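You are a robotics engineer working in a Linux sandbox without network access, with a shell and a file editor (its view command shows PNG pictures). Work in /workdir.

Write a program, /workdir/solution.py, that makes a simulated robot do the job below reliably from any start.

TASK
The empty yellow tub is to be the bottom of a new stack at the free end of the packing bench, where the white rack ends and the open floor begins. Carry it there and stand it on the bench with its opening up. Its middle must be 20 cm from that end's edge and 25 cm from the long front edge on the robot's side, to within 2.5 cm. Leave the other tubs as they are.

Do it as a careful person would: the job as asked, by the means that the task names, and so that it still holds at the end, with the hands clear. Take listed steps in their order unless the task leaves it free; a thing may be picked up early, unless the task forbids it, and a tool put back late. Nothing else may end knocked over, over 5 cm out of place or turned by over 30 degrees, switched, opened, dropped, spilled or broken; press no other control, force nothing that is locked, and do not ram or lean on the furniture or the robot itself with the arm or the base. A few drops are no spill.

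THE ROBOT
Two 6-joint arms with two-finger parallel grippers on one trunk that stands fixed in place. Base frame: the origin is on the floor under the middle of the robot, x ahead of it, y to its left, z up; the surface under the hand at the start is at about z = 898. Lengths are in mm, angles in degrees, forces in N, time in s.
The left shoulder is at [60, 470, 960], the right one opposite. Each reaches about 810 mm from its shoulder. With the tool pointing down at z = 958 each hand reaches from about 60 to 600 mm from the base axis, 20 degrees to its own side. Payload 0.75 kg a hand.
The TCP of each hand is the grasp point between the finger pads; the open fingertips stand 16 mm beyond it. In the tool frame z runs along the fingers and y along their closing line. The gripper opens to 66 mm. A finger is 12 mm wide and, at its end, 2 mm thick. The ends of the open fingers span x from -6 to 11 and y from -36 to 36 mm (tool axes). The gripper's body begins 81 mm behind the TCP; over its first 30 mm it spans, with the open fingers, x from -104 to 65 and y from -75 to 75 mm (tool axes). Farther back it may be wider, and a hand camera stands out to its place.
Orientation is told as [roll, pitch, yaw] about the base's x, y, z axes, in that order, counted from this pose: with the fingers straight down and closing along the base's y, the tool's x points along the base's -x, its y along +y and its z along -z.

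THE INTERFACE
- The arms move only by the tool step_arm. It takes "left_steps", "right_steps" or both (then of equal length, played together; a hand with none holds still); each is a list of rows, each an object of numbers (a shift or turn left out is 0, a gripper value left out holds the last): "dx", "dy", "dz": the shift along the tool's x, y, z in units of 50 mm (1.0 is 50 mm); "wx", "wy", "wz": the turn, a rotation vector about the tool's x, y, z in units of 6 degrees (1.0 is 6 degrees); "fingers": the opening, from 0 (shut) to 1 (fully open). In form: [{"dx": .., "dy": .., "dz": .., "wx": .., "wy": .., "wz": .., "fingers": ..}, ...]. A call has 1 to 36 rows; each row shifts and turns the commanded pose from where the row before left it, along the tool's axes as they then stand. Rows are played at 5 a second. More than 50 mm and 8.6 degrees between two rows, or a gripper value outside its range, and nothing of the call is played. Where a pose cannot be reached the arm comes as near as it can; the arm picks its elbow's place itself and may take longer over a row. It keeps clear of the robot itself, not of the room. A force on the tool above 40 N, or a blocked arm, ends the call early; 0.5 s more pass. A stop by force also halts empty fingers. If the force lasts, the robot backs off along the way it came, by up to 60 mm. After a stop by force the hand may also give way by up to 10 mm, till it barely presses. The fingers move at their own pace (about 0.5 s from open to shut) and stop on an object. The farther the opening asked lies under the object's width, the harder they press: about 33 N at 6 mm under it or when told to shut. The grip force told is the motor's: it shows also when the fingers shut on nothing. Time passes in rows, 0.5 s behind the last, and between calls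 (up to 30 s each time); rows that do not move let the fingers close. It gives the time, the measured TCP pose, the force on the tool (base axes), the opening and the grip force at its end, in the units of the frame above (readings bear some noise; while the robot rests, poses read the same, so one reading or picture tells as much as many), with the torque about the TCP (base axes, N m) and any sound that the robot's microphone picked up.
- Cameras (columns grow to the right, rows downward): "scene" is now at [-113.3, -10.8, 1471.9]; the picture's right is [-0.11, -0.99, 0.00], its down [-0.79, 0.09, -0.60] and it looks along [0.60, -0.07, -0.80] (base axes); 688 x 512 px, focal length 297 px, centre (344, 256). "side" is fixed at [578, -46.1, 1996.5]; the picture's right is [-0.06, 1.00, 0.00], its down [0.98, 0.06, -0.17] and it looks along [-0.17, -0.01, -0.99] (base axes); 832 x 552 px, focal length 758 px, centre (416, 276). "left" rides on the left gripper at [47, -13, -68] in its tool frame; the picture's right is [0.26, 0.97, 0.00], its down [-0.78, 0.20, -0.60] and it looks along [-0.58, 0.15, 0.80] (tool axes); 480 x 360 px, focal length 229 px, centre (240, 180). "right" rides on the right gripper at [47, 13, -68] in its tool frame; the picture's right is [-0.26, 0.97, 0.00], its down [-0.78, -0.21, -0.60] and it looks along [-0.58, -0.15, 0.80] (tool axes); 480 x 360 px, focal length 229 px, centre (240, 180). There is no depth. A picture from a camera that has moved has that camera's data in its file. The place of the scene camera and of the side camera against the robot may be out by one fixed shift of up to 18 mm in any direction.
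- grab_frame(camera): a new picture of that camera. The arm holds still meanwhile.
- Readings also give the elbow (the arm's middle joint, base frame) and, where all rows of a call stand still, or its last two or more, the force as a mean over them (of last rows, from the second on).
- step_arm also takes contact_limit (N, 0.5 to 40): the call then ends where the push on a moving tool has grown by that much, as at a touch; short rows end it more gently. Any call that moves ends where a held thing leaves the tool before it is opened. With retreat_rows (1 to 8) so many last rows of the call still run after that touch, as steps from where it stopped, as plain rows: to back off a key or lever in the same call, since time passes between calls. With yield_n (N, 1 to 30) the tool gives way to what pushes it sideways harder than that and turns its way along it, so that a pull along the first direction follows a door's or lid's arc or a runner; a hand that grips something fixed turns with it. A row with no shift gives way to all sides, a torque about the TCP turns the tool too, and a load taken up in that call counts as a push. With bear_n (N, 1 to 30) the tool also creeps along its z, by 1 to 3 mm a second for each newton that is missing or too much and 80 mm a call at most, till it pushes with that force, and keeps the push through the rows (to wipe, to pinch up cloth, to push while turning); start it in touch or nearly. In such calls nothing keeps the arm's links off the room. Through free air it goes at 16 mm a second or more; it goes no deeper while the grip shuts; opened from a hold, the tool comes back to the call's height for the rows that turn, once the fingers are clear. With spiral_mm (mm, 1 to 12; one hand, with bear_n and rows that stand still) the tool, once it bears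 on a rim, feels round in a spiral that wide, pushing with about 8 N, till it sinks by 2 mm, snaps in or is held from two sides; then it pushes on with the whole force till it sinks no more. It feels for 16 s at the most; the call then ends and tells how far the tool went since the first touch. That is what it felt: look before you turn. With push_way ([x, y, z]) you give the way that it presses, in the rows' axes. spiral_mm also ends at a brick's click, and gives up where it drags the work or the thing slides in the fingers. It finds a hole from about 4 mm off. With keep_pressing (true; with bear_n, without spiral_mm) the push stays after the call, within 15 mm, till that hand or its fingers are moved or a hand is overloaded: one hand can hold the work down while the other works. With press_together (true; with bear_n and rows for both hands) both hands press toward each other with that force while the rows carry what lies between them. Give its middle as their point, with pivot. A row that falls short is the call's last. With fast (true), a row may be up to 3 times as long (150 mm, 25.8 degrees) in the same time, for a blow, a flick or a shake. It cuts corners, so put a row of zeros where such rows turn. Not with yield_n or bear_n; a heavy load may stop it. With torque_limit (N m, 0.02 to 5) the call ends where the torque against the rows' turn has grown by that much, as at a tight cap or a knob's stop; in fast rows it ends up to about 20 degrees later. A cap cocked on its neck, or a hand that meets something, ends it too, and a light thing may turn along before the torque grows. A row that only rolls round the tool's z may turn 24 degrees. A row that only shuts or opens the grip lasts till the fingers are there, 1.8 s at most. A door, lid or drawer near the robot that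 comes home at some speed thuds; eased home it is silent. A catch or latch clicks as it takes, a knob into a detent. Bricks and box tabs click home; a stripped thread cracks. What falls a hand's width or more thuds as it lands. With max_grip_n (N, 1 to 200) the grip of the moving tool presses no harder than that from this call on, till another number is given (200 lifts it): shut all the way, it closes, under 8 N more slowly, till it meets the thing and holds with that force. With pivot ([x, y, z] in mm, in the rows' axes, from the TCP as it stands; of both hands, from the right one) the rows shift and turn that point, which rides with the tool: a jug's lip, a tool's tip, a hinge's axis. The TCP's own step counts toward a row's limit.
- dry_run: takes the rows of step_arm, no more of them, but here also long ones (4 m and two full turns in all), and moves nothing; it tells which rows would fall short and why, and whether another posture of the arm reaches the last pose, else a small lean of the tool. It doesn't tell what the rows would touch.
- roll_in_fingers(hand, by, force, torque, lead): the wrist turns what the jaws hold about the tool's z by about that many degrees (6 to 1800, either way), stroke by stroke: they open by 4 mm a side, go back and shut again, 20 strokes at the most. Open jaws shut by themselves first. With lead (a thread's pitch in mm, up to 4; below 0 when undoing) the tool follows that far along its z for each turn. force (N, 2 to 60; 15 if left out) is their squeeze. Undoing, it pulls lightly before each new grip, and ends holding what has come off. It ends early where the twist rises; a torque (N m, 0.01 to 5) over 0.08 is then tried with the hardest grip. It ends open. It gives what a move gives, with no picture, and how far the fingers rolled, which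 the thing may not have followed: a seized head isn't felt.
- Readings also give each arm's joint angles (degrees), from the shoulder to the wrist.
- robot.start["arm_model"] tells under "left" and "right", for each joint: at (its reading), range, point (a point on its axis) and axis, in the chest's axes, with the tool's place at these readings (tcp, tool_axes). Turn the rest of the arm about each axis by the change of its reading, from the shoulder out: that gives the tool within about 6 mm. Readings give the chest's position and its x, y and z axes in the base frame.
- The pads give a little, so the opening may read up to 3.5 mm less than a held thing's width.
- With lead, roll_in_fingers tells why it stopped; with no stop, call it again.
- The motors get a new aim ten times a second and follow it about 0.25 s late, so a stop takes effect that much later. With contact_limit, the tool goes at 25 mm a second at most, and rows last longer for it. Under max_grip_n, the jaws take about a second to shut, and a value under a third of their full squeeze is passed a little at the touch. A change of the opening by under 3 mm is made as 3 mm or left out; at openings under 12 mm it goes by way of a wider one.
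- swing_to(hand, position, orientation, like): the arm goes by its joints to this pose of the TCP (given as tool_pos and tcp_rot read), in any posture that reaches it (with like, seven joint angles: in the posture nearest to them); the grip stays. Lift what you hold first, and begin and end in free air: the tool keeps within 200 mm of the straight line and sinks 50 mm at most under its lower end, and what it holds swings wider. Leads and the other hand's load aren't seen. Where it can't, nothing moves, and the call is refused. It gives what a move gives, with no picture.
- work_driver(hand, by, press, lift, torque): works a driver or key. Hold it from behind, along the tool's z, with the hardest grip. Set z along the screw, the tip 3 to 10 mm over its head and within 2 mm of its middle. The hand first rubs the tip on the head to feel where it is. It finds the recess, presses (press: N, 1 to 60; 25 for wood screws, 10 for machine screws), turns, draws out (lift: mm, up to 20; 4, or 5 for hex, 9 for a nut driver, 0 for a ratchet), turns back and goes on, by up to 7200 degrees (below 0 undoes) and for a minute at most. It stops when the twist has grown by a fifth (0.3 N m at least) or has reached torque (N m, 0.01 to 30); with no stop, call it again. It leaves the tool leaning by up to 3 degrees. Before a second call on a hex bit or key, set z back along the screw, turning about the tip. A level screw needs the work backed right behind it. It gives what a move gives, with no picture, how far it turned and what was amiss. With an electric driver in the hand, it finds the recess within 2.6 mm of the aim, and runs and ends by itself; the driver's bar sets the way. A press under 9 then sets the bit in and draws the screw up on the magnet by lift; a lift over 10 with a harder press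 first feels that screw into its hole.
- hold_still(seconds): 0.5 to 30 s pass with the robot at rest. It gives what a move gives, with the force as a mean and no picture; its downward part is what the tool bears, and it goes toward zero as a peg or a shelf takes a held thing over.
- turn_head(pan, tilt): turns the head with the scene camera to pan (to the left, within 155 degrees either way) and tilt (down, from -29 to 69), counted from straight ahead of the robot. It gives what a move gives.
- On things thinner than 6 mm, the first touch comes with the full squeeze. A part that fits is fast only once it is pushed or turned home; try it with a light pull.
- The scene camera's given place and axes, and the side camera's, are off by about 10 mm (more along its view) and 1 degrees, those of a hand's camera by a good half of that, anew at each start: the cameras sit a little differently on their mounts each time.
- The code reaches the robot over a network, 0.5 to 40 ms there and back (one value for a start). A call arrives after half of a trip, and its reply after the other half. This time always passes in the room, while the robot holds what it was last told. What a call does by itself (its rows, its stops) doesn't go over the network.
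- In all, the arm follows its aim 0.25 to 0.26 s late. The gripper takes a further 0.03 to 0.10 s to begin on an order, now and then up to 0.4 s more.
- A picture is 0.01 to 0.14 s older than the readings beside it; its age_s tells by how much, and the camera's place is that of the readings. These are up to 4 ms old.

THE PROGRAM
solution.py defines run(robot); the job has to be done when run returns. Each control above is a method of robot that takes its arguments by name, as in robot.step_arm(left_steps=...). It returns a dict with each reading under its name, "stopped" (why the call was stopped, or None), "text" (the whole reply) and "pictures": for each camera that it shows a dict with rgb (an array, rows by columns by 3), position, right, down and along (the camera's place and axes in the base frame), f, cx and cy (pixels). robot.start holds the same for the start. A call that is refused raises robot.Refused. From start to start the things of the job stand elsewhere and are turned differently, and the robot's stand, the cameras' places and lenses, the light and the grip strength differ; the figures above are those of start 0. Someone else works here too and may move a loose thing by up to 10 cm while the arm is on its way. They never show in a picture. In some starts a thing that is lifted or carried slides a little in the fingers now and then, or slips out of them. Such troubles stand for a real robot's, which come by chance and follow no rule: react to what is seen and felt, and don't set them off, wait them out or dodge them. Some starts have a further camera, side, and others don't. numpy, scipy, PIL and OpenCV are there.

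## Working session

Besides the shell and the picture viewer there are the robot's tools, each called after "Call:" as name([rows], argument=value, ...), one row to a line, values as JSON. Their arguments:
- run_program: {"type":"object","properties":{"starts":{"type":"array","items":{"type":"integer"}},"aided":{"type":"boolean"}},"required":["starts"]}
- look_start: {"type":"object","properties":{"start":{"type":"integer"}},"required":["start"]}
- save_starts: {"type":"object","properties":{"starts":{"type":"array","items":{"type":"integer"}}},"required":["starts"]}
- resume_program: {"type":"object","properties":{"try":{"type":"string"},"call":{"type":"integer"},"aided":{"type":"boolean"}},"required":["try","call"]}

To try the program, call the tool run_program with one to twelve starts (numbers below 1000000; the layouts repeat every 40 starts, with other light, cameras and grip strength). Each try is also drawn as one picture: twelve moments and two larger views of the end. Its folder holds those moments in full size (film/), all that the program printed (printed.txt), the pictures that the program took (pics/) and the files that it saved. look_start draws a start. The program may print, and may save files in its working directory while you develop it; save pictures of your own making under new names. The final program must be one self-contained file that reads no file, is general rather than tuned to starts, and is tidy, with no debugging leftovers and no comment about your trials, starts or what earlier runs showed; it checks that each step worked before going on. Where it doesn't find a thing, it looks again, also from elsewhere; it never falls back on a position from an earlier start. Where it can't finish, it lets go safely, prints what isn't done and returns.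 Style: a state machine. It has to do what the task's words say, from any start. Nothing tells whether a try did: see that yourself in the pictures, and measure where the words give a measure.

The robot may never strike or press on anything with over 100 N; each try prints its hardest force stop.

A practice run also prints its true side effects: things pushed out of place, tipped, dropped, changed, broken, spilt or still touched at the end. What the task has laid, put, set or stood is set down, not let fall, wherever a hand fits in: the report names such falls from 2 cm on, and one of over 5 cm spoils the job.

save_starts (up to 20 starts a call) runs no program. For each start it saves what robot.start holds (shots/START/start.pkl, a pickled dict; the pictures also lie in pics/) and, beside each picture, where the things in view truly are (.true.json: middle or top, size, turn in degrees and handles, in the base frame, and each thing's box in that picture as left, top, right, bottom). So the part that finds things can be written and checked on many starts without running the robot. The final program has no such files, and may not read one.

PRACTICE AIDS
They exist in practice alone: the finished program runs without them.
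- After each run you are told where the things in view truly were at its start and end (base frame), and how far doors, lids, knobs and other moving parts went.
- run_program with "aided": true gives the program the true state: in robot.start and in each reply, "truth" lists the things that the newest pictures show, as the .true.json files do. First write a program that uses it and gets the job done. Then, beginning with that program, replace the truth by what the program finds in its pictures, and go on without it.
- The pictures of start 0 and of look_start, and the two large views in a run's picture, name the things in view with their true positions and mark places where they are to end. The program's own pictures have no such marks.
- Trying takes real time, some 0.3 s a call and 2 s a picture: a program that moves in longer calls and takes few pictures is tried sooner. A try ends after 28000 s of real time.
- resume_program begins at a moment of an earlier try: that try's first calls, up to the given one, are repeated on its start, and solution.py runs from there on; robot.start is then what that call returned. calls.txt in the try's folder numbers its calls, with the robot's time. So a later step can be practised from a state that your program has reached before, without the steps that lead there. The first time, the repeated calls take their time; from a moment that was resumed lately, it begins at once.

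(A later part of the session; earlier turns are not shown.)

View /workdir/pics/m_scene0.png

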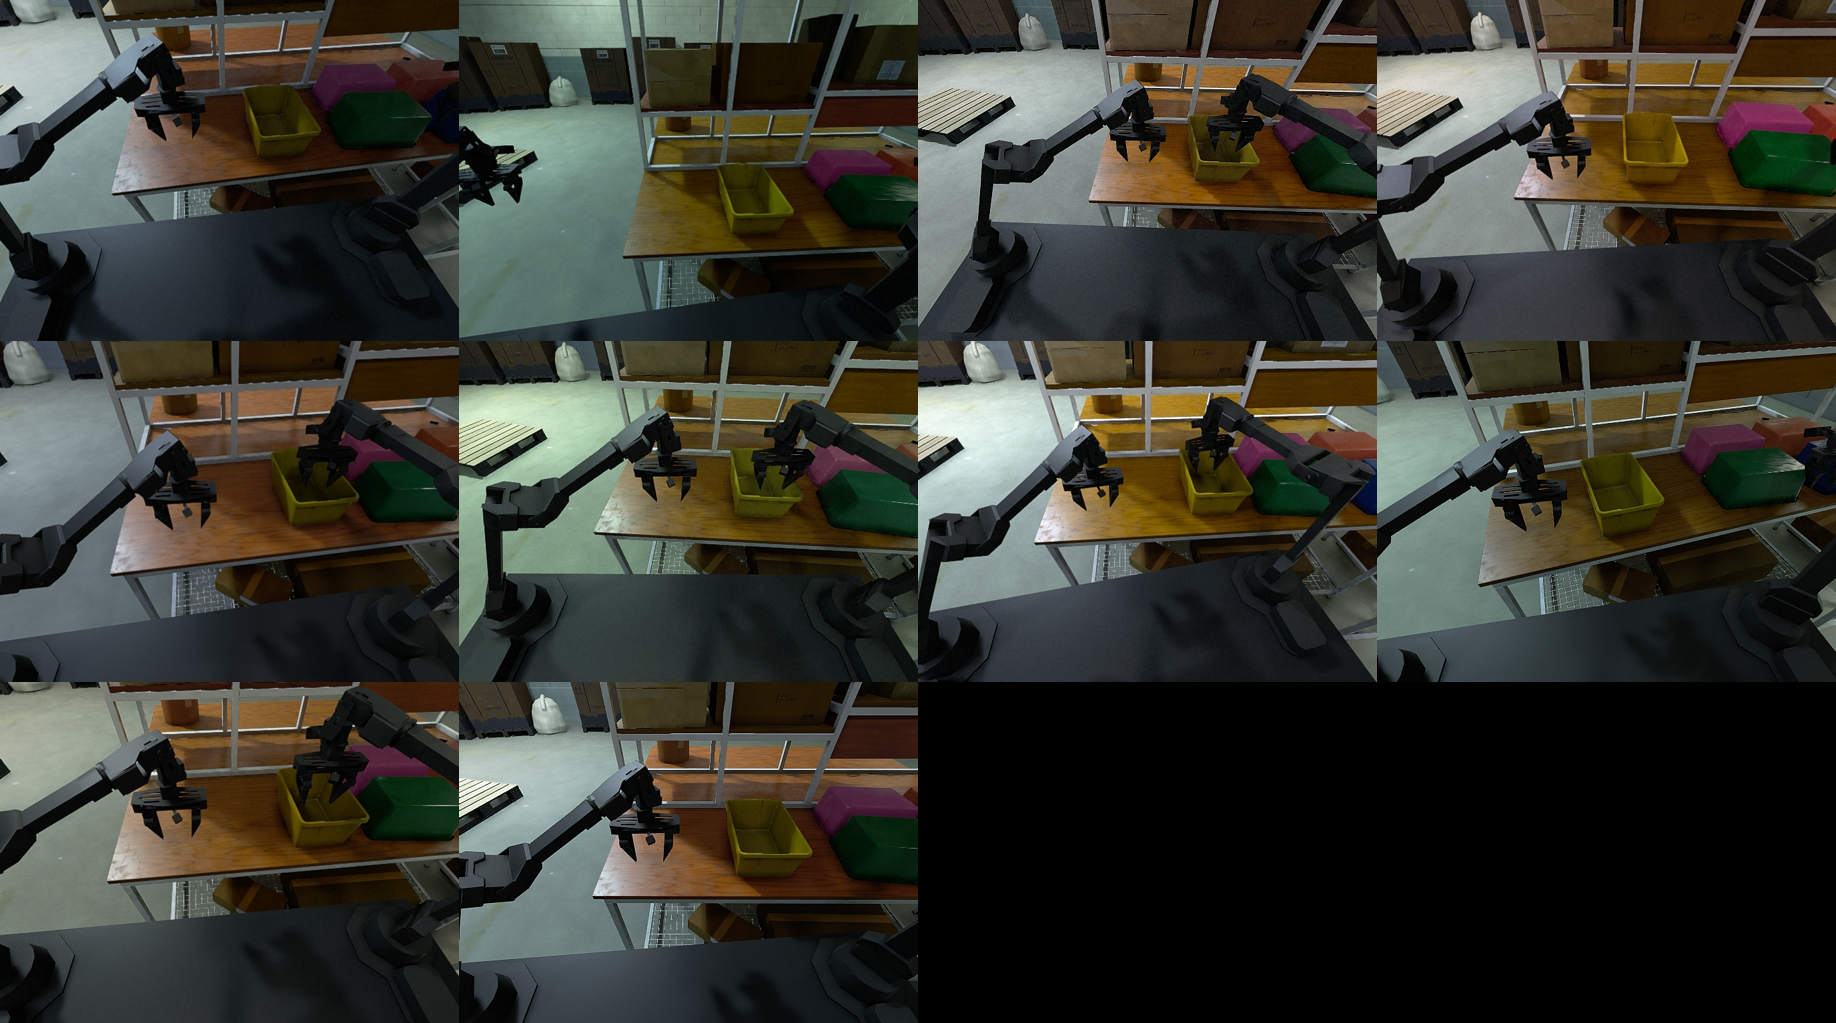

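View /workdir/pics/m_scene1.png

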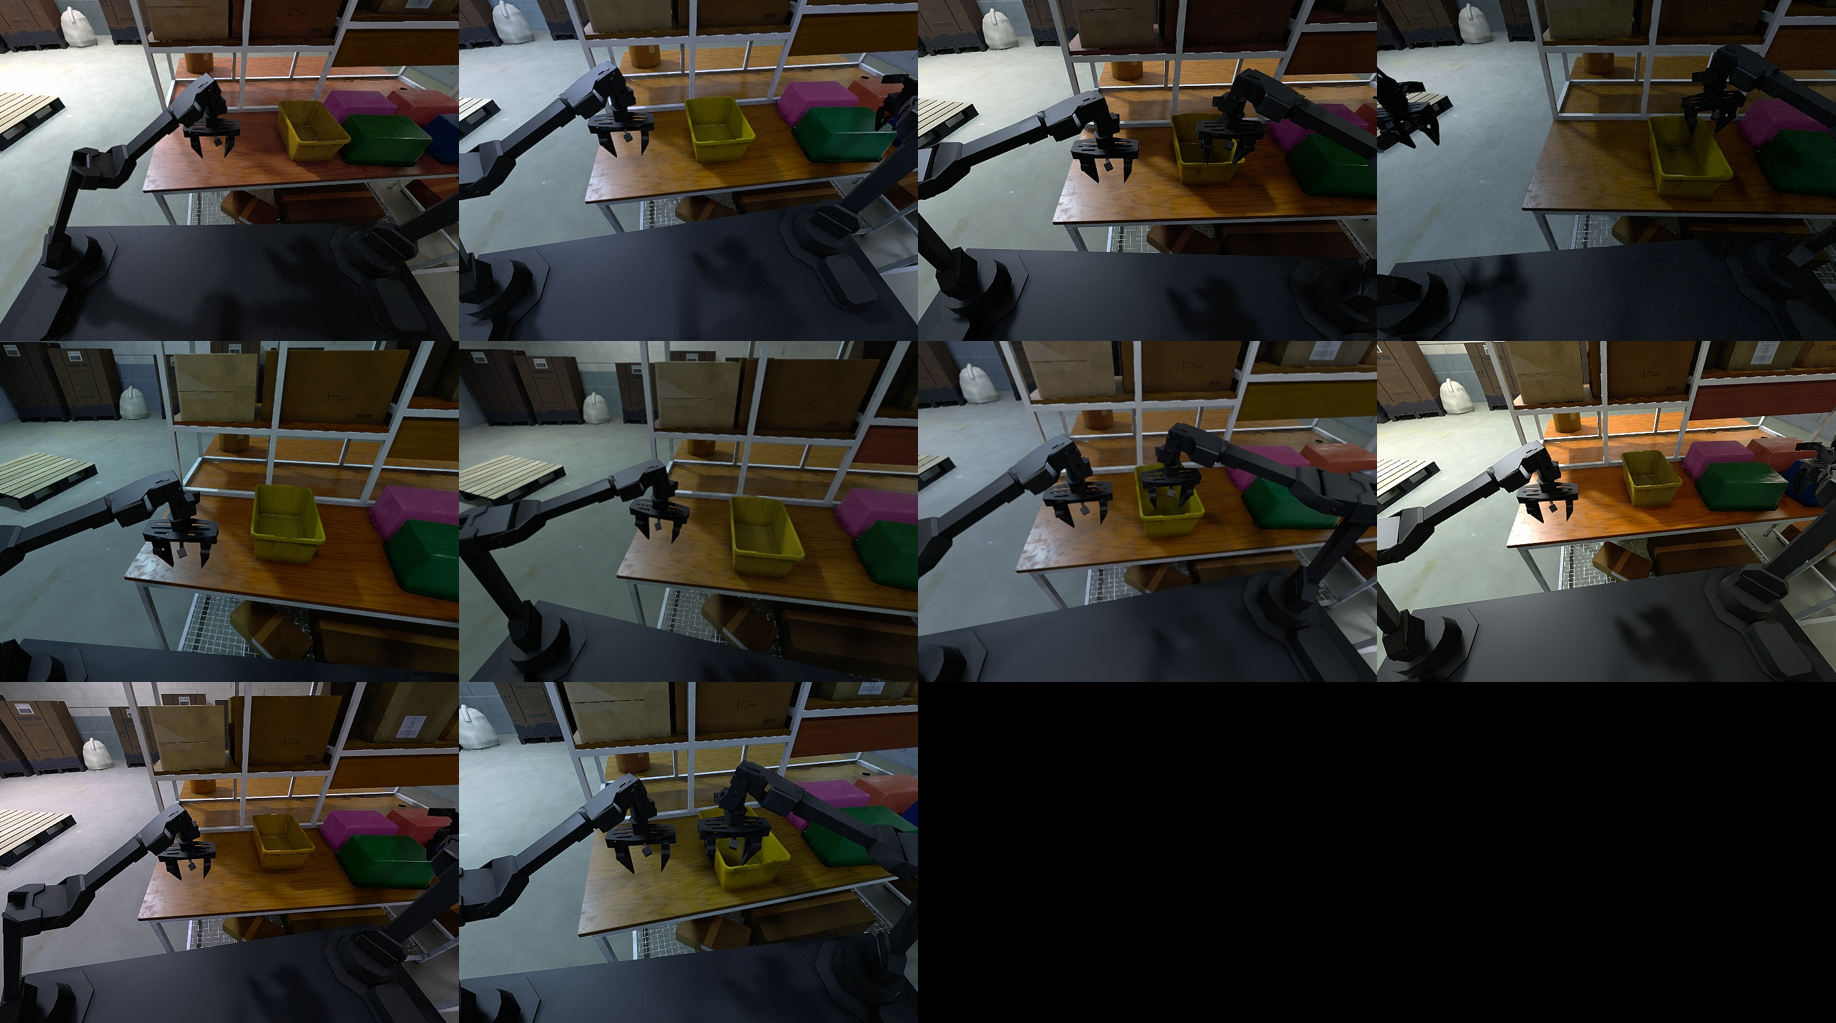

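View /workdir/pics/m_side0.png

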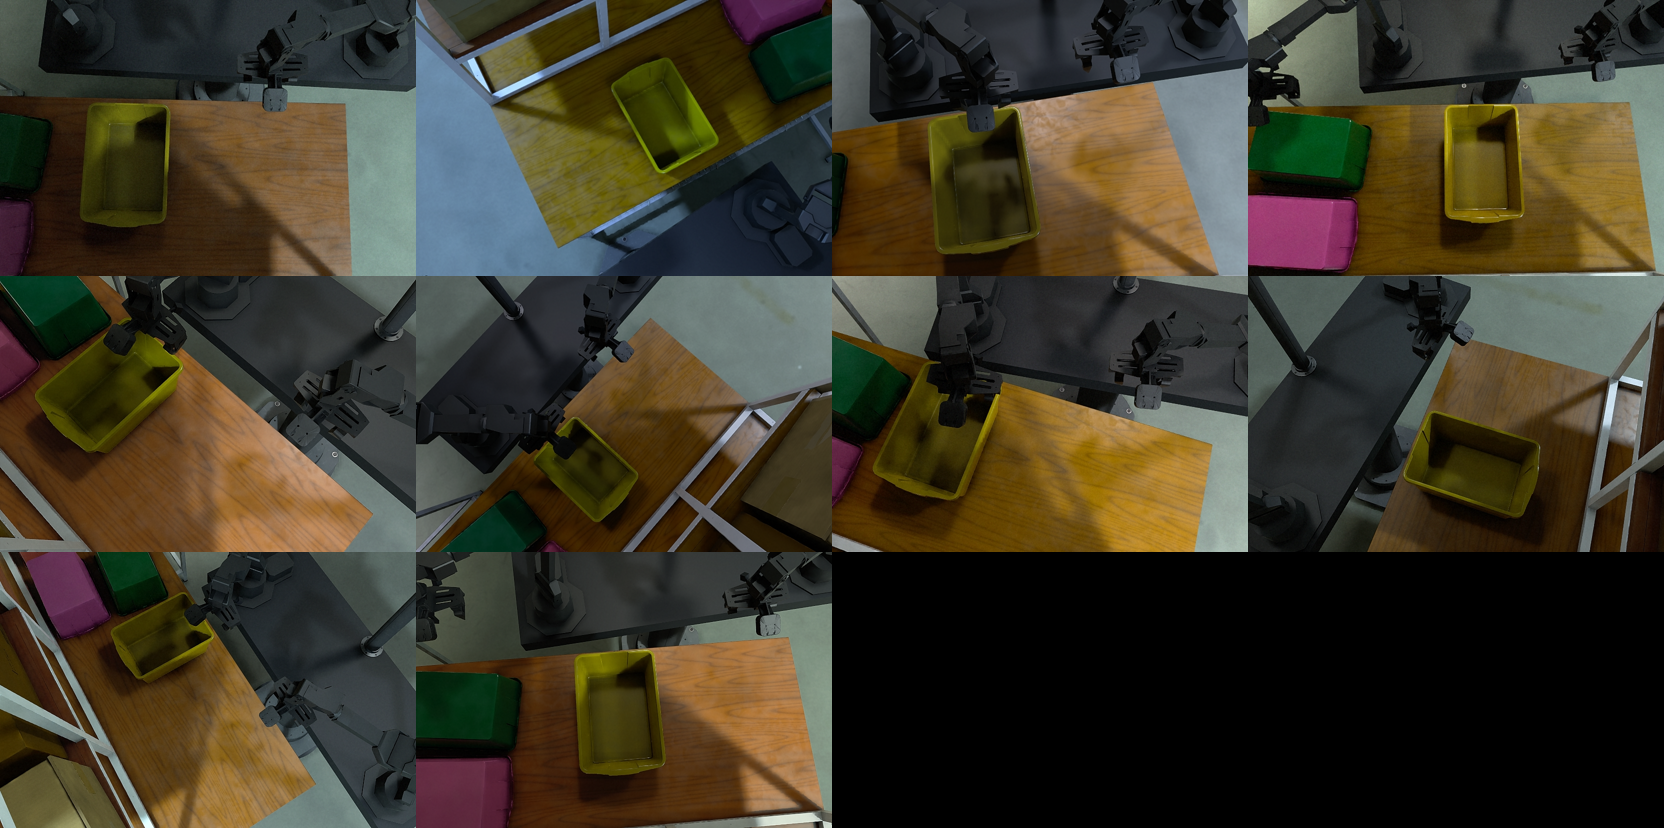

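View /workdir/pics/m_side1.png

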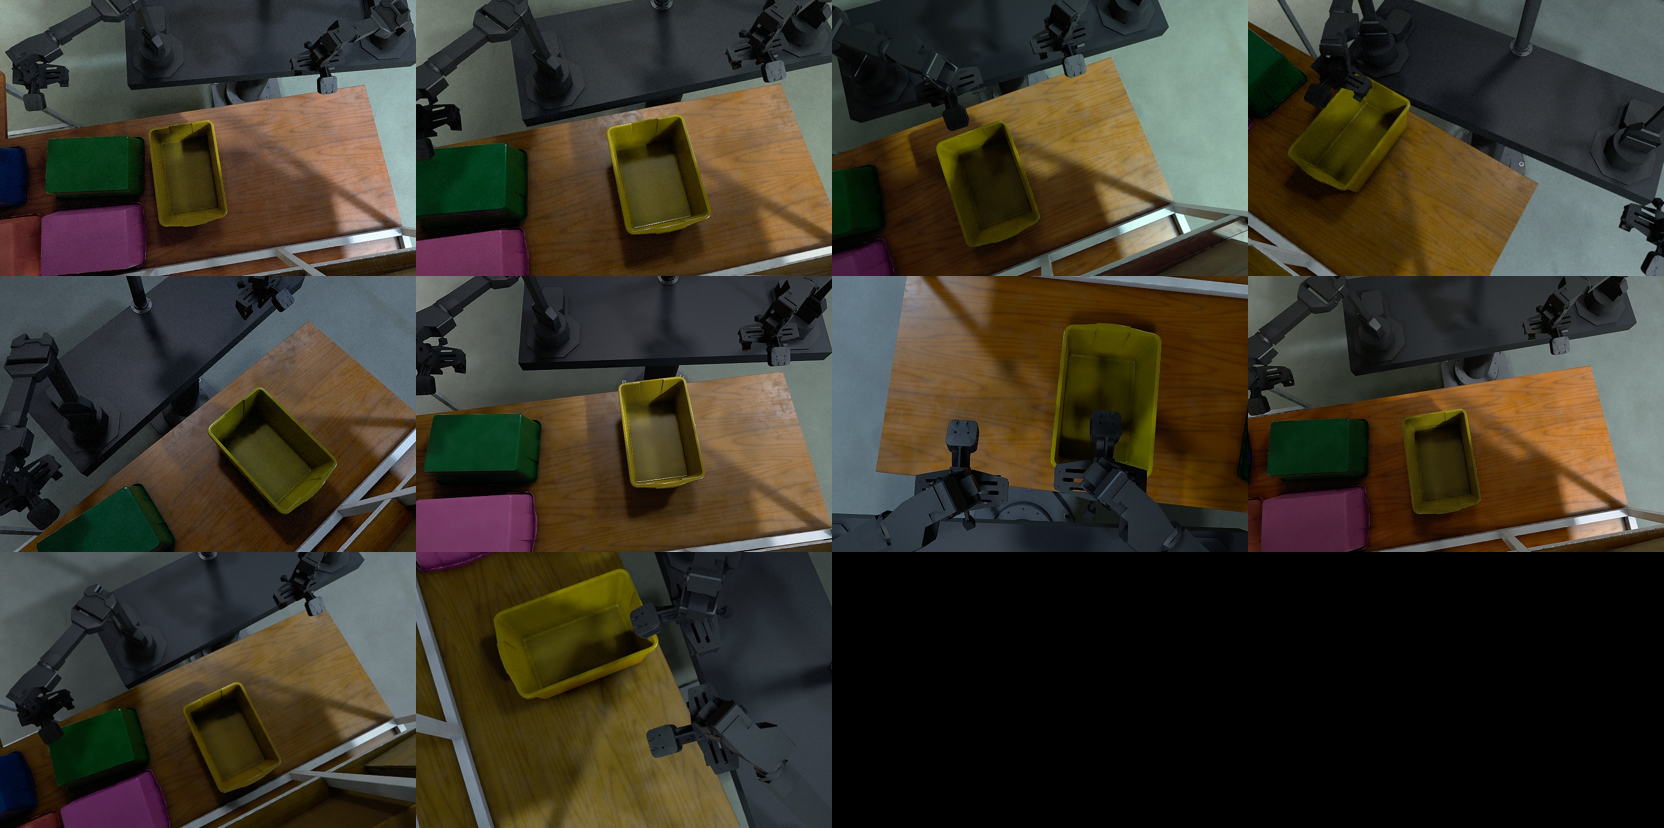

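```bash
cd /workdir; python3 - <<'E'
from PIL import Image
import json, numpy as np
im=Image.new('RGB',(1600,1000))
k=0
for s,cam in [(3,'scene'),(14,'scene'),(11,'scene'),(7,'scene'),(17,'side'),(11,'side'),(5,'right'),(6,'right')]:
    t=json.load(open(f'shots/{s}/pics/000_{cam}.true.json'))['things'][0]
    b=t['box']; a=Image.open(f'shots/{s}/pics/000_{cam}.png')
    cx,cy=(b[0]+b[2])/2,(b[1]+b[3])/2; r=max(b[2]-b[0],(b[3]-b[1])*.8)/2+5
    c=a.crop((int(cx-r),int(cy-r*1.25),int(cx+r),int(cy+r*1.25))).resize((400,500),Image.BICUBIC)
    c=Image.fromarray((255*(np.array(c)/255)**0.6).astype('uint8'))
    im.paste(c,(k%4*400,k//4*500));k+=1
im.save('pics/tubs.png')
E
```

```text
(no output)
```

View /workdir/pics/tubs.png

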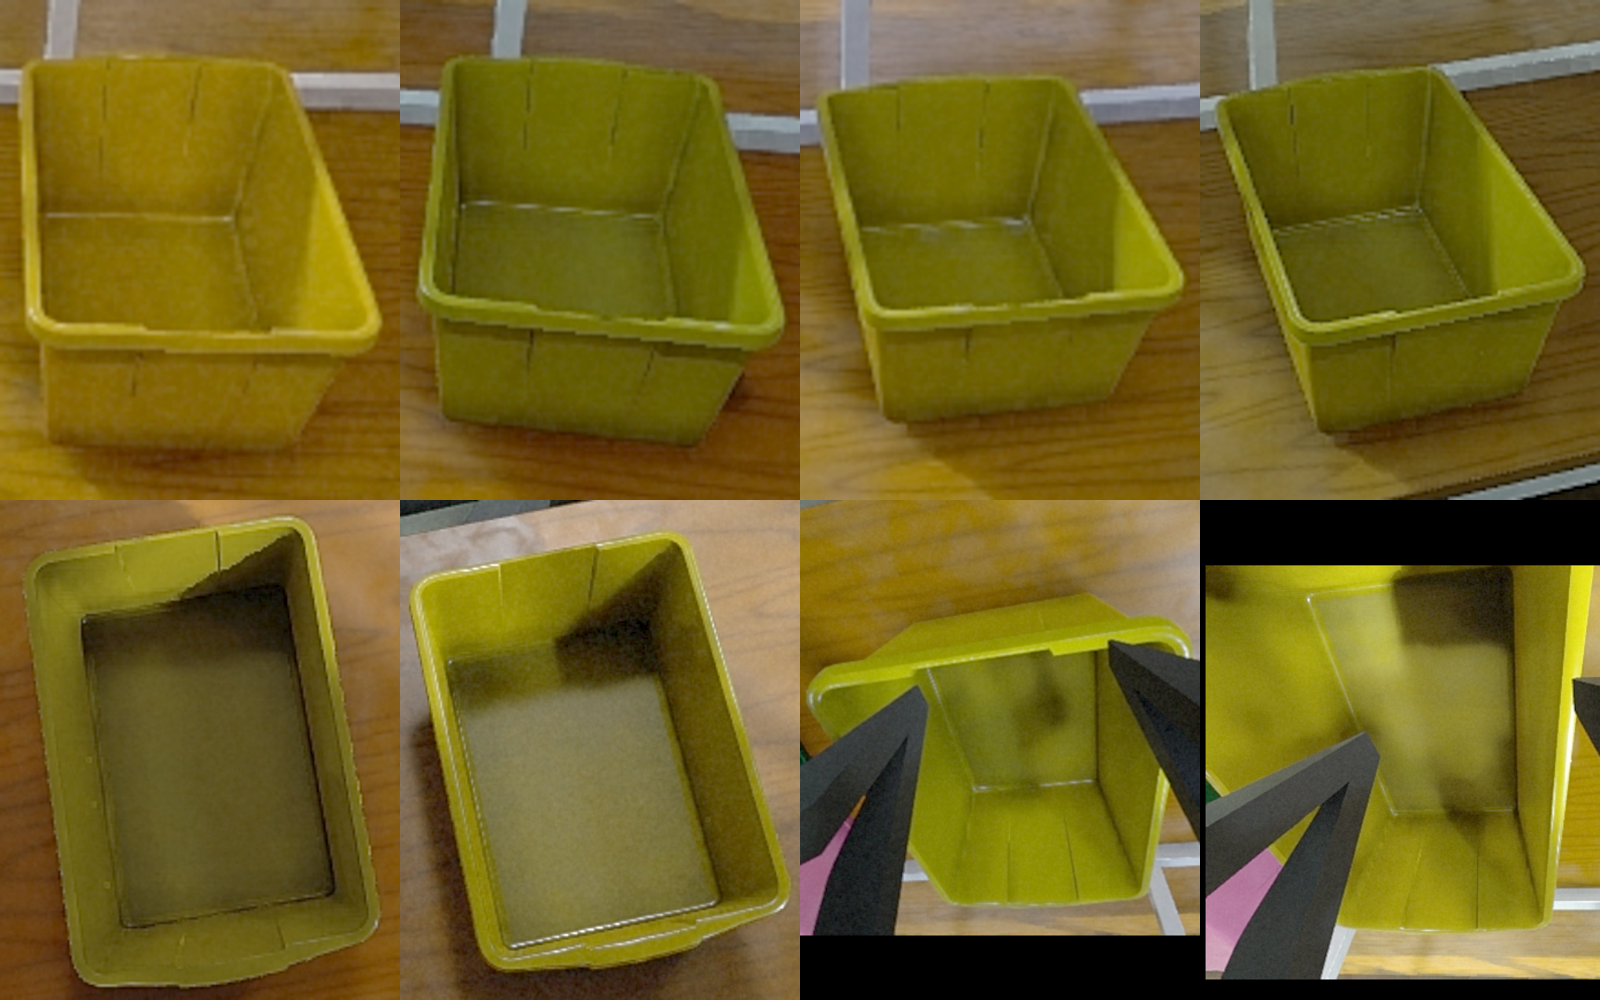

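```bash
cd /workdir; cat > solution.py <<'E'
import numpy as np, pickle
from scipy.spatial.transform import Rotation as Rot
R0=np.diag([-1.,1,-1])
def rpy(r): return Rot.from_euler('xyz',r,degrees=True).as_matrix()@R0
class Arm:
    def __init__(s,robot,h):
        s.r=robot;s.h=h;s.last=robot.start;s.sync()
    def meas(s): return np.array(s.last[s.h+'_tool_pos']),rpy(s.last[s.h+'_tcp_rot'])
    def sync(s): s.p,s.R=s.meas()
    def go(s,p,R=None,f=None,step=30,hold=0,tag='',**kw):
        p=np.array(p,float);R=s.R if R is None else R
        rv=Rot.from_matrix(s.R.T@R).as_rotvec()
        n=int(max(1,np.ceil(np.linalg.norm(p-s.p)/step),np.ceil(np.degrees(np.linalg.norm(rv))/6)))
        rows=[];Rc=s.R
        for i in range(n):
            d=Rc.T@(p-s.p)/n/50;w=np.degrees(rv)/n/6
            row=dict(dx=d[0],dy=d[1],dz=d[2],wx=w[0],wy=w[1],wz=w[2])
            if f is not None: row['fingers']=f
            rows.append({k:float(v) for k,v in row.items()});Rc=Rc@Rot.from_rotvec(rv/n).as_matrix()
        rows+=[{'dx':0.}]*hold
        s.last=o=s.r.step_arm(**{s.h+'_steps':rows},**kw)
        s.p,s.R=p,R
        print(tag,'cmd',p.round(1),Rot.from_matrix(R@R0).as_euler('xyz',degrees=True).round(1),'t',o['t'],*[o[s.h+k] for k in('_tool_pos','_tcp_rot','_wrist_force','_ft_torque','_opening','_grasp_force')],o['stopped'],list(o['pictures']))
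        return o
def tub(o):
    return [t for t in o['truth'] if t['name']=='storage tub' and t['tilt']<90][0]
def run(robot):
    print(robot.start['truth'])
    print([a for a in dir(robot) if not a.startswith('_')])
    t=tub(robot.start);c=np.array(t['centre']);yaw=t['yaw'];top=t['foot_top_z'][1]
    v=np.array([-np.sin(np.radians(yaw)),np.cos(np.radians(yaw)),0])
    L=Arm(robot,'left');A=Arm(robot,'right')
    def look(*cams):
        for k in cams: o=robot.grab_frame(camera=k)
        print('   ',tub(o))
    o=L.go([300,600,1150],rpy([0,0,0]),tag='park')
    print(o['text'])
    o=robot.turn_head(pan=0,tilt=42);print(o['text'],list(o['pictures']))
    look('scene')
    g=c-v*(t['size'][1]/2-5);g[2]=top-15
    R=rpy([0,-22,yaw])
    A.go(A.p+[0,0,60],tag='up')
    A.go(g+[0,0,100],R,tag='above')
    A.go(g+[0,0,100],R,tag='same')
    A.go(g+[0,0,100],R,tag='same')
    look('right','scene')
    A.go(g+[0,0,50],R,tag='near')
    look('right')
    A.go(g,R,step=10,tag='down',hold=3)
    look('right','scene')
    A.go(g,R,f=0,tag='shut',hold=3)
    look('right','scene')
    A.go(g+[0,0,30],R,step=8,tag='lift',hold=3)
    look('scene')
    A.go(g+[0,0,80],R,step=8,tag='lift',hold=3)
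    look('right','scene','side')
    g2=np.array([480,-105,g[2]])
    A.go(g2+[0,0,80],R,step=15,tag='carry',hold=3)
    look('right','scene')
    for z in (40,20,10,0,-10):
        A.go(g2+[0,0,z],R,step=8,tag='lower',hold=3)
        look('scene')
    A.go(A.p,R,f=1,tag='open',hold=3)
    look('right','scene')
    A.go(A.p+[0,0,90],R,step=15,tag='up',hold=3)
    look('scene')
E
```

```text
(no output)
```

Call:
run_program(starts=[0], aided=true)

```text
start 0: the program ran to its end; ended at 38 s after 41 calls; force stops 0; side effects: none; picture: runs/002_start0/film.png
truly, at the start (base frame, mm): storage tub middle [488.0, -253.0, 965.0], turned 2.0 degrees; packing bench top [555.0, -528.0, 898.0], turned -88.0 degrees; storage tub middle [457.0, -667.0, 965.0], turned -95.0 degrees; storage tub middle [452.0, -1084.0, 965.0], turned 91.0 degrees; storage tub middle [696.0, -680.0, 965.0], turned 88.0 degrees
truly, at the end (base frame, mm): storage tub middle [467.0, -3.0, 965.0], turned 3.0 degrees; packing bench top [555.0, -528.0, 898.0], turned -88.0 degrees
 [486.0, -276.0, 1006.0], 'size': [315.0, 215.0, 134.0], 'yaw': 2.0, 'tilt': 18, 'foot_top_z': [908.0, 1103.0]}
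carry cmd [ 480. -105. 1096.] [  0. -22.   2.] t 25.1 [479.3, -105.5, 1083.3] [-2.2, -21.2, 3.3] [-21.7, -24.7, -18.5] [0.09, -0.21, 0.16] 6.9 33.2 None []
    {'name': 'storage tub', 'centre': [472.0, -25.0, 1004.0], 'size': [315.0, 215.0, 134.0], 'yaw': 3.0, 'tilt': 19, 'foot_top_z': [893.0, 1115.0]}
lower cmd [ 480. -105. 1056.] [  0. -22.   2.] t 27.2 [481.9, -104.1, 1041.8] [-1.7, -21.4, 1.9] [18.4, 19.9, 12.6] [0.38, 0.25, -0.09] 8.3 33.1 None []
    {'name': 'storage tub', 'centre': [468.0, -11.0, 977.0], 'size': [315.0, 215.0, 134.0], 'yaw': 2.0, 'tilt': 9, 'foot_top_z': [894.0, 1060.0]}
lower cmd [ 480. -105. 1036.] [  0. -22.   2.] t 29.0 [482.0, -104.9, 1024.2] [-1.3, -21.5, 1.4] [17.1, 16.8, 12.1] [0.61, 0.29, -0.11] 10.1 33.2 None []
    {'name': 'storage tub', 'centre': [467.0, -6.0, 969.0], 'size': [315.0, 215.0, 134.0], 'yaw': 3.0, 'tilt': 3, 'foot_top_z': [897.0, 1042.0]}
lower cmd [ 480. -105. 1026.] [  0. -22.   2.] t 30.5 [481.8, -105.1, 1014.2] [-1.2, -21.5, 1.4] [17.4, 16.5, 11.0] [0.66, 0.42, -0.1] 11.4 33.5 None []
    {'name': 'storage tub', 'centre': [467.0, -4.0, 965.0], 'size': [315.0, 215.0, 134.0], 'yaw': 3.0, 'tilt': 0, 'foot_top_z': [898.0, 1032.0]}
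lower cmd [ 480. -105. 1016.] [  0. -22.   2.] t 32.0 [481.7, -105.4, 1014.1] [-0.5, -22.3, 1.4] [15.1, 14.9, 16.3] [0.49, 0.52, -0.08] 11.2 33.2 None []
    {'name': 'storage tub', 'centre': [467.0, -4.0, 965.0], 'size': [315.0, 215.0, 134.0], 'yaw': 3.0, 'tilt': 0, 'foot_top_z': [898.0, 1031.0]}
lower cmd [ 480. -105. 1006.] [  0. -22.   2.] t 33.6 [481.6, -105.5, 1013.9] [0.3, -23.1, 1.1] [11.4, 11.5, 20.3] [0.47, 0.58, -0.01] 10.9 33.3 None []
    {'name': 'storage tub', 'centre': [467.0, -4.0, 965.0], 'size': [315.0, 215.0, 134.0], 'yaw': 3.0, 'tilt': 0, 'foot_top_z': [898.0, 1031.0]}
open cmd [ 480. -105. 1006.] [  0. -22.   2.] t 35.7 [481.9, -105.6, 1014.3] [0.7, -23.0, 0.4] [5.4, 6.1, 2.8] [-0.23, 0.32, -0.09] 66.0 0.0 None []
    {'name': 'storage tub', 'centre': [467.0, -3.0, 965.0], 'size': [315.0, 215.0, 134.0], 'yaw': 3.0, 'tilt': 0, 'foot_top_z': [898.0, 1031.0]}
up cmd [ 480. -105. 1096.] [  0. -22.   2.] t 38.1 [475.7, -109.4, 1088.0] [0.9, -23.5, 0.4] [-18.4, -19.9, -13.0] [0.16, -0.33, 0.08] 66.0 0.0 None []
    {'name': 'storage tub', 'centre': [467.0, -3.0, 965.0], 'size': [315.0, 215.0, 134.0], 'yaw': 3.0, 'tilt': 0, 'foot_top_z': [898.0, 1031.0]}
```

```bash
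cd /workdir/runs/002_start0; ls . pics film | tr '\n' ' '; cut -c1-260 printed.txt | grep -v -E '^(left|right)_|^chest' | head -42; head -1 printed.txt | cut -c 250-900
```

```text
.: calls.txt film film.png pics printed.txt solution.py  film: 00_0s.png 01_5s.png 02_10s.png 03_14s.png 04_16s.png 05_21s.png 06_25s.png 07_29s.png 08_30s.png 09_34s.png 10_36s.png 11_38s.png  pics: 000_left.json 000_left.png 000_right.json 000_right.png 000_scene.json 000_scene.png 000_side.json 000_side.png 004_scene.json 004_scene.png 010_right.json 010_right.png 011_scene.json 011_scene.png 013_right.json 013_right.png 015_right.json 015_right.png 016_scene.json 016_scene.png 018_right.json 018_right.png 019_scene.json 019_scene.png 021_scene.json 021_scene.png 023_right.json 023_right.png 024_scene.json 024_scene.png 025_side.json 025_side.png 027_right.json 027_right.png 028_scene.json 028_scene.png 030_scene.json 030_scene.png 032_scene.json 032_scene.png 034_scene.json 034_scene.png 036_scene.json 036_scene.png 038_scene.json 038_scene.png 040_right.json 040_right.png 041_scene.json 041_scene.png 043_scene.json 043_scene.png [{'name': 'storage tub', 'centre': [488.0, -253.0, 965.0], 'size': [315.0, 215.0, 134.0], 'yaw': 2.0, 'tilt': 0, 'foot_top_z': [898.0, 1031.0]}, {'name': 'packing bench', 'top': [555.0, -528.0, 898.0], 'size': [1750.0, 500.0], 'yaw': -88.0}, {'name': 'storage 
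['Refused', 'start']
park cmd [ 300.  600. 1150.] [0. 0. 0.] t 4.2 [297.7, 601.9, 1145.8] [-0.9, 0.0, 0.0] [-6.7, -4.7, -9.6] [0.3, -0.33, 0.01] 66.0 0.1 None []
t: 4.2
left joints allow a turn about the tool's z of: [140.0, -200.0]
head pan, tilt: [-6.6, 52.9]
t: 5.3
head pan, tilt: [-0.1, 42.1] []
    {'name': 'storage tub', 'centre': [488.0, -253.0, 965.0], 'size': [315.0, 215.0, 134.0], 'yaw': 2.0, 'tilt': 0, 'foot_top_z': [898.0, 1031.0]}
up cmd [ 304.5 -742.  1141.6] [1.5 1.3 0. ] t 6.2 [302.2, -740.0, 1141.8] [1.2, 1.1, -0.1] [-10.7, 11.2, -12.7] [-0.15, -0.22, 0.06] 66.0 0.0 None []
above cmd [ 491.6 -355.4 1116. ] [  0. -22.   2.] t 9.7 [487.6, -356.1, 1112.6] [-0.9, -21.3, 2.2] [-14.6, -5.0, -8.2] [-0.05, 0.37, -0.01] 66.0 0.0 None []
same cmd [ 491.6 -355.4 1116. ] [  0. -22.   2.] t 10.4 [488.5, -355.7, 1112.5] [-0.9, -21.4, 2.2] [-14.9, -5.6, -8.1] [-0.04, 0.4, -0.05] 66.0 0.1 None []
same cmd [ 491.6 -355.4 1116. ] [  0. -22.   2.] t 11.2 [488.5, -355.7, 1112.5] [-0.9, -21.4, 2.2] [-14.1, -5.6, -7.9] [-0.04, 0.38, -0.01] 66.0 0.0 None []
    {'name': 'storage tub', 'centre': [488.0, -253.0, 965.0], 'size': [315.0, 215.0, 134.0], 'yaw': 2.0, 'tilt': 0, 'foot_top_z': [898.0, 1031.0]}
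near cmd [ 491.6 -355.4 1066. ] [  0. -22.   2.] t 12.1 [491.7, -354.1, 1064.6] [-0.8, -21.6, 2.4] [6.0, 2.9, 6.9] [0.01, 0.31, 0.01] 66.0 0.0 None []
    {'name': 'storage tub', 'centre': [488.0, -253.0, 965.0], 'size': [315.0, 215.0, 134.0], 'yaw': 2.0, 'tilt': 0, 'foot_top_z': [898.0, 1031.0]}
down cmd [ 491.6 -355.4 1016. ] [  0. -22.   2.] t 14.2 [491.2, -354.7, 1018.7] [-0.6, -22.3, 2.3] [1.6, 1.8, 7.0] [-0.06, 0.39, -0.04] 66.0 0.0 None []
    {'name': 'storage tub', 'centre': [488.0, -253.0, 965.0], 'size': [315.0, 215.0, 134.0], 'yaw': 2.0, 'tilt': 0, 'foot_top_z': [898.0, 1031.0]}
shut cmd [ 491.6 -355.4 1016. ] [  0. -22.   2.] t 16.0 [492.0, -354.4, 1018.3] [0.2, -22.5, 0.8] [-3.1, -0.8, 2.6] [0.73, -0.24, -0.13] 11.1 33.3 None []
    {'name': 'storage tub', 'centre': [488.0, -253.0, 965.0], 'size': [315.0, 215.0, 134.0], 'yaw': 2.0, 'tilt': 0, 'foot_top_z': [898.0, 1032.0]}
lift cmd [ 491.6 -355.4 1046. ] [  0. -22.   2.] t 17.9 [490.9, -354.4, 1039.0] [-0.4, -21.2, 1.5] [-6.1, -1.9, -5.4] [0.71, -0.34, 0.04] 9.0 32.9 None []
    {'name': 'storage tub', 'centre': [485.0, -259.0, 974.0], 'size': [315.0, 215.0, 134.0], 'yaw': 3.0, 'tilt': 7, 'foot_top_z': [895.0, 1053.0]}
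lift cmd [ 491.6 -355.4 1096. ] [  0. -22.   2.] t 20.5 [490.2, -356.2, 1087.1] [-1.6, -20.7, 2.6] [-12.4, -4.5, -12.9] [-0.14, -0.37, 0.06] 7.4 32.6 None []
    {'name': 'storage tub', 'centre': [486.0, -276.0, 1006.0], 'size': [315.0, 215.0, 134.0], 'yaw': 2.0, 'tilt': 18, 'foot_top_z': [908.0, 1103.0]}
carry cmd [ 480. -105. 1096.] [  0. -22.   2.] t 25.1 [479.3, -105.5, 1083.3] [-2.2, -21.2, 3.3] [-21.7, -24.7, -18.5] [0.09, -0.21, 0.16] 6.9 33.2 None []
    {'name': 'storage tub', 'centre': [472.0, -25.0, 1004.0], 'size': [315.0, 215.0, 134.0], 'yaw': 3.0, 'tilt': 19, 'foot_top_z': [893.0, 1115.0]}
lower cmd [ 480. -105. 1056.] [  0. -22.   2.] t 27.2 [481.9, -104.1, 1041.8] [-1.7, -21.4, 1.9] [18.4, 19.9, 12.6] [0.38, 0.25, -0.09] 8.3 33.1 None []
    {'name': 'storage tub', 'centre': [468.0, -11.0, 977.0], 'size': [315.0, 215.0, 134.0], 'yaw': 2.0, 'tilt': 9, 'foot_top_z': [894.0, 1060.0]}
lower cmd [ 480. -105. 1036.] [  0. -22.   2.] t 29.0 [482.0, -104.9, 1024.2] [-1.3, -21.5, 1.4] [17.1, 16.8, 12.1] [0.61, 0.29, -0.11] 10.1 33.2 None []
    {'name': 'storage tub', 'centre': [467.0, -6.0, 969.0], 'size': [315.0, 215.0, 134.0], 'yaw': 3.0, 'tilt': 3, 'foot_top_z': [897.0, 1042.0]}
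lower cmd [ 480. -105. 1026.] [  0. -22.   2.] t 30.5 [481.8, -105.1, 1014.2] [-1.2, -21.5, 1.4] [17.4, 16.5, 11.0] [0.66, 0.42, -0.1] 11.4 33.5 None []
    {'name': 'storage tub', 'centre': [467.0, -4.0, 965.0], 'size': [315.0, 215.0, 134.0], 'yaw': 3.0, 'tilt': 0, 'foot_top_z': [898.0, 1032.0]}
lower cmd [ 480. -105. 1016.] [  0. -22.   2.] t 32.0 [481.7, -105.4, 1014.1] [-0.5, -22.3, 1.4] [15.1, 14.9, 16.3] [0.49, 0.52, -0.08] 11.2 33.2 None []
    {'name': 'storage tub', 'centre': [467.0, -4.0, 965.0], 'size': [315.0, 215.0, 134.0], 'yaw': 3.0, 'tilt': 0, 'foot_top_z': [898.0, 1031.0]}
lower cmd [ 480. -105. 1006.] [  0. -22.   2.] t 33.6 [481.6, -105.5, 1013.9] [0.3, -23.1, 1.1] [11.4, 11.5, 20.3] [0.47, 0.58, -0.01] 10.9 33.3 None []
    {'name': 'storage tub', 'centre': [467.0, -4.0, 965.0], 'size': [315.0, 215.0, 134.0], 'yaw': 3.0, 'tilt': 0, 'foot_top_z': [898.0, 1031.0]}
open cmd [ 480. -105. 1006.] [  0. -22.   2.] t 35.7 [481.9, -105.6, 1014.3] [0.7, -23.0, 0.4] [5.4, 6.1, 2.8] [-0.23, 0.32, -0.09] 66.0 0.0 None []
    {'name': 'storage tub', 'centre': [467.0, -3.0, 965.0], 'size': [315.0, 215.0, 134.0], 'yaw': 3.0, 'tilt': 0, 'foot_top_z': [898.0, 1031.0]}
up cmd [ 480. -105. 1096.] [  0. -22.   2.] t 38.1 [475.7, -109.4, 1088.0] [0.9, -23.5, 0.4] [-18.4, -19.9, -13.0] [0.16, -0.33, 0.08] 66.0 0.0 None []
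    {'name': 'storage tub', 'centre': [467.0, -3.0, 965.0], 'size': [315.0, 215.0, 134.0], 'yaw': 3.0, 'tilt': 0, 'foot_top_z': [898.0, 1031.0]}
: 'storage tub', 'centre': [457.0, -667.0, 965.0], 'size': [315.0, 215.0, 134.0], 'yaw': -95.0, 'tilt': 180, 'foot_top_z': [898.0, 1031.0]}, {'name': 'storage tub', 'centre': [452.0, -1084.0, 965.0], 'size': [315.0, 215.0, 134.0], 'yaw': 91.0, 'tilt': 180, 'foot_top_z': [898.0, 1031.0]}, {'name': 'storage tub', 'centre': [696.0, -680.0, 965.0], 'size': [315.0, 215.0, 134.0], 'yaw': 88.0, 'tilt': 180, 'foot_top_z': [898.0, 1031.0]}]
```

View /workdir/runs/002_start0/film.png

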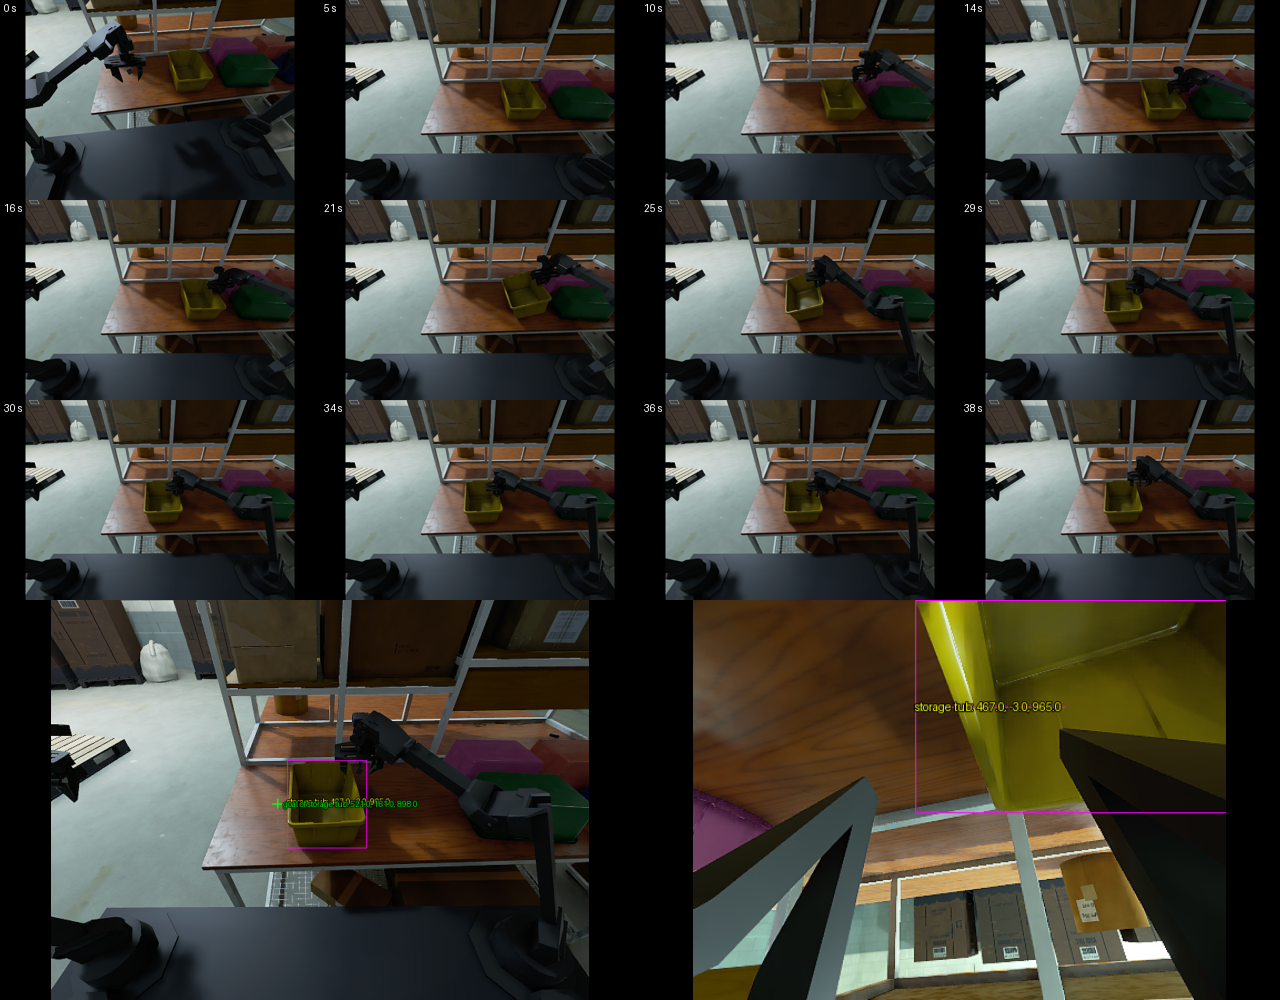

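```bash
cd /workdir; python3 - <<'E'
s=open('solution.py').read()
s=s[:s.index('def run(robot)')]
s=s.replace("        s.p,s.R=p,R\n","        s.p,s.R=p,R\n        if o['stopped']: s.sync()\n")
s+='''
def axes(y):
    y=np.radians(y);return np.array([np.cos(y),np.sin(y),0]),np.array([-np.sin(y),np.cos(y),0])
def run(robot):
    rng=np.random.default_rng(int(abs(sum(robot.start['right_tool_pos']))*10))
    data=[]
    arms={h:Arm(robot,h) for h in('left','right')}
    def look(tag,*cams):
        for k in cams:
            if k=='side' and k not in robot.start['pictures']: continue
            o=robot.grab_frame(camera=k)
            data.append(dict(tag=tag,cam=k,pic=o['pictures'][k],truth=o['truth'],read={h:a.meas() for h,a in arms.items()}))
            pickle.dump(data,open('data.pkl','wb'))
        print('   T',tag,tub(o));return o
    def park(h):
        A=arms[h];s=1 if h=='left' else -1
        A.go([A.p[0],A.p[1],max(A.p[2],1120)],f=1,tag='up');A.go([250,s*560,1150],rpy([0,0,0]),tag='park',step=40)
    park('left');park('right')
    for pan in(-25,25,0):
        robot.turn_head(pan=pan,tilt=42);robot.hold_still(seconds=.5);o=look('pan%d'%pan,'scene')
    look('start','side')
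    b=[t for t in o['truth'] if 'bench' in t['name']][0]
    u,v=axes(b['yaw']+90)
    goal=np.array(b['top'])+689.5*v-10*u
    relay=goal-80*u;relay=relay-v*relay[1]/v[1]
    for h,dst in(('right',relay),('left',goal if goal[1]>40 else relay+v*60)):
        A=arms[h];s=1 if h=='left' else -1
        roll=rng.choice([10,14,18]);pitch=rng.choice([10,20]);depth=rng.choice([20,30,40])
        print('PARAM',h,roll,pitch,depth)
        for k in range(3):
            t=tub(o);c=np.array(t['centre']);yaw=t['yaw'];top=t['foot_top_z'][1]
            tu,tv=axes(yaw)
            R=Rot.from_euler('ZXY',[yaw,-s*roll,-pitch],degrees=True).as_matrix()@R0
            rim=c+s*tv*(t['size'][1]/2-5);rim[2]=top
            g=rim-depth*(np.array([0,0,1.])+s*tv*np.tan(np.radians(roll)))
            z=R[:,2]
            A.go(rim-z*130-tu*110-s*tv*70,R,tag='view1',hold=2);look('view1',h)
            A.go(rim-z*90,R,tag='view2',hold=2);look('view2',h)
            A.go(rim-z*45,R,tag='view3',hold=2);o=look('view3',h)
            if np.linalg.norm(np.array(tub(o)['centre'])-c)<4: break
        A.go(g,R,step=10,tag='down',hold=2)
        A.go(g,R,f=0,tag='shut',hold=2)
        look('shut',h)
        A.go(g+[0,0,50],R,step=8,tag='lift',hold=2)
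        look('lift',h)
        g2=g+dst-c;g2[2]=g[2]
        A.go(g2+[0,0,50],R,step=15,tag='carry',hold=2)
        look('carry',h)
        A.go(g2+[0,0,-3],R,step=6,tag='lower',hold=2)
        A.go(A.p,R,f=.8,tag='open',hold=2)
        A.go(A.p-z*100,R,step=15,tag='up',hold=2)
        park(h)
        print('DST',dst)
        o=look('after_'+h,'side','scene')
'''
open('solution.py','w').write(s)
E
cp solution.py collect.py
```

```text
(no output)
```

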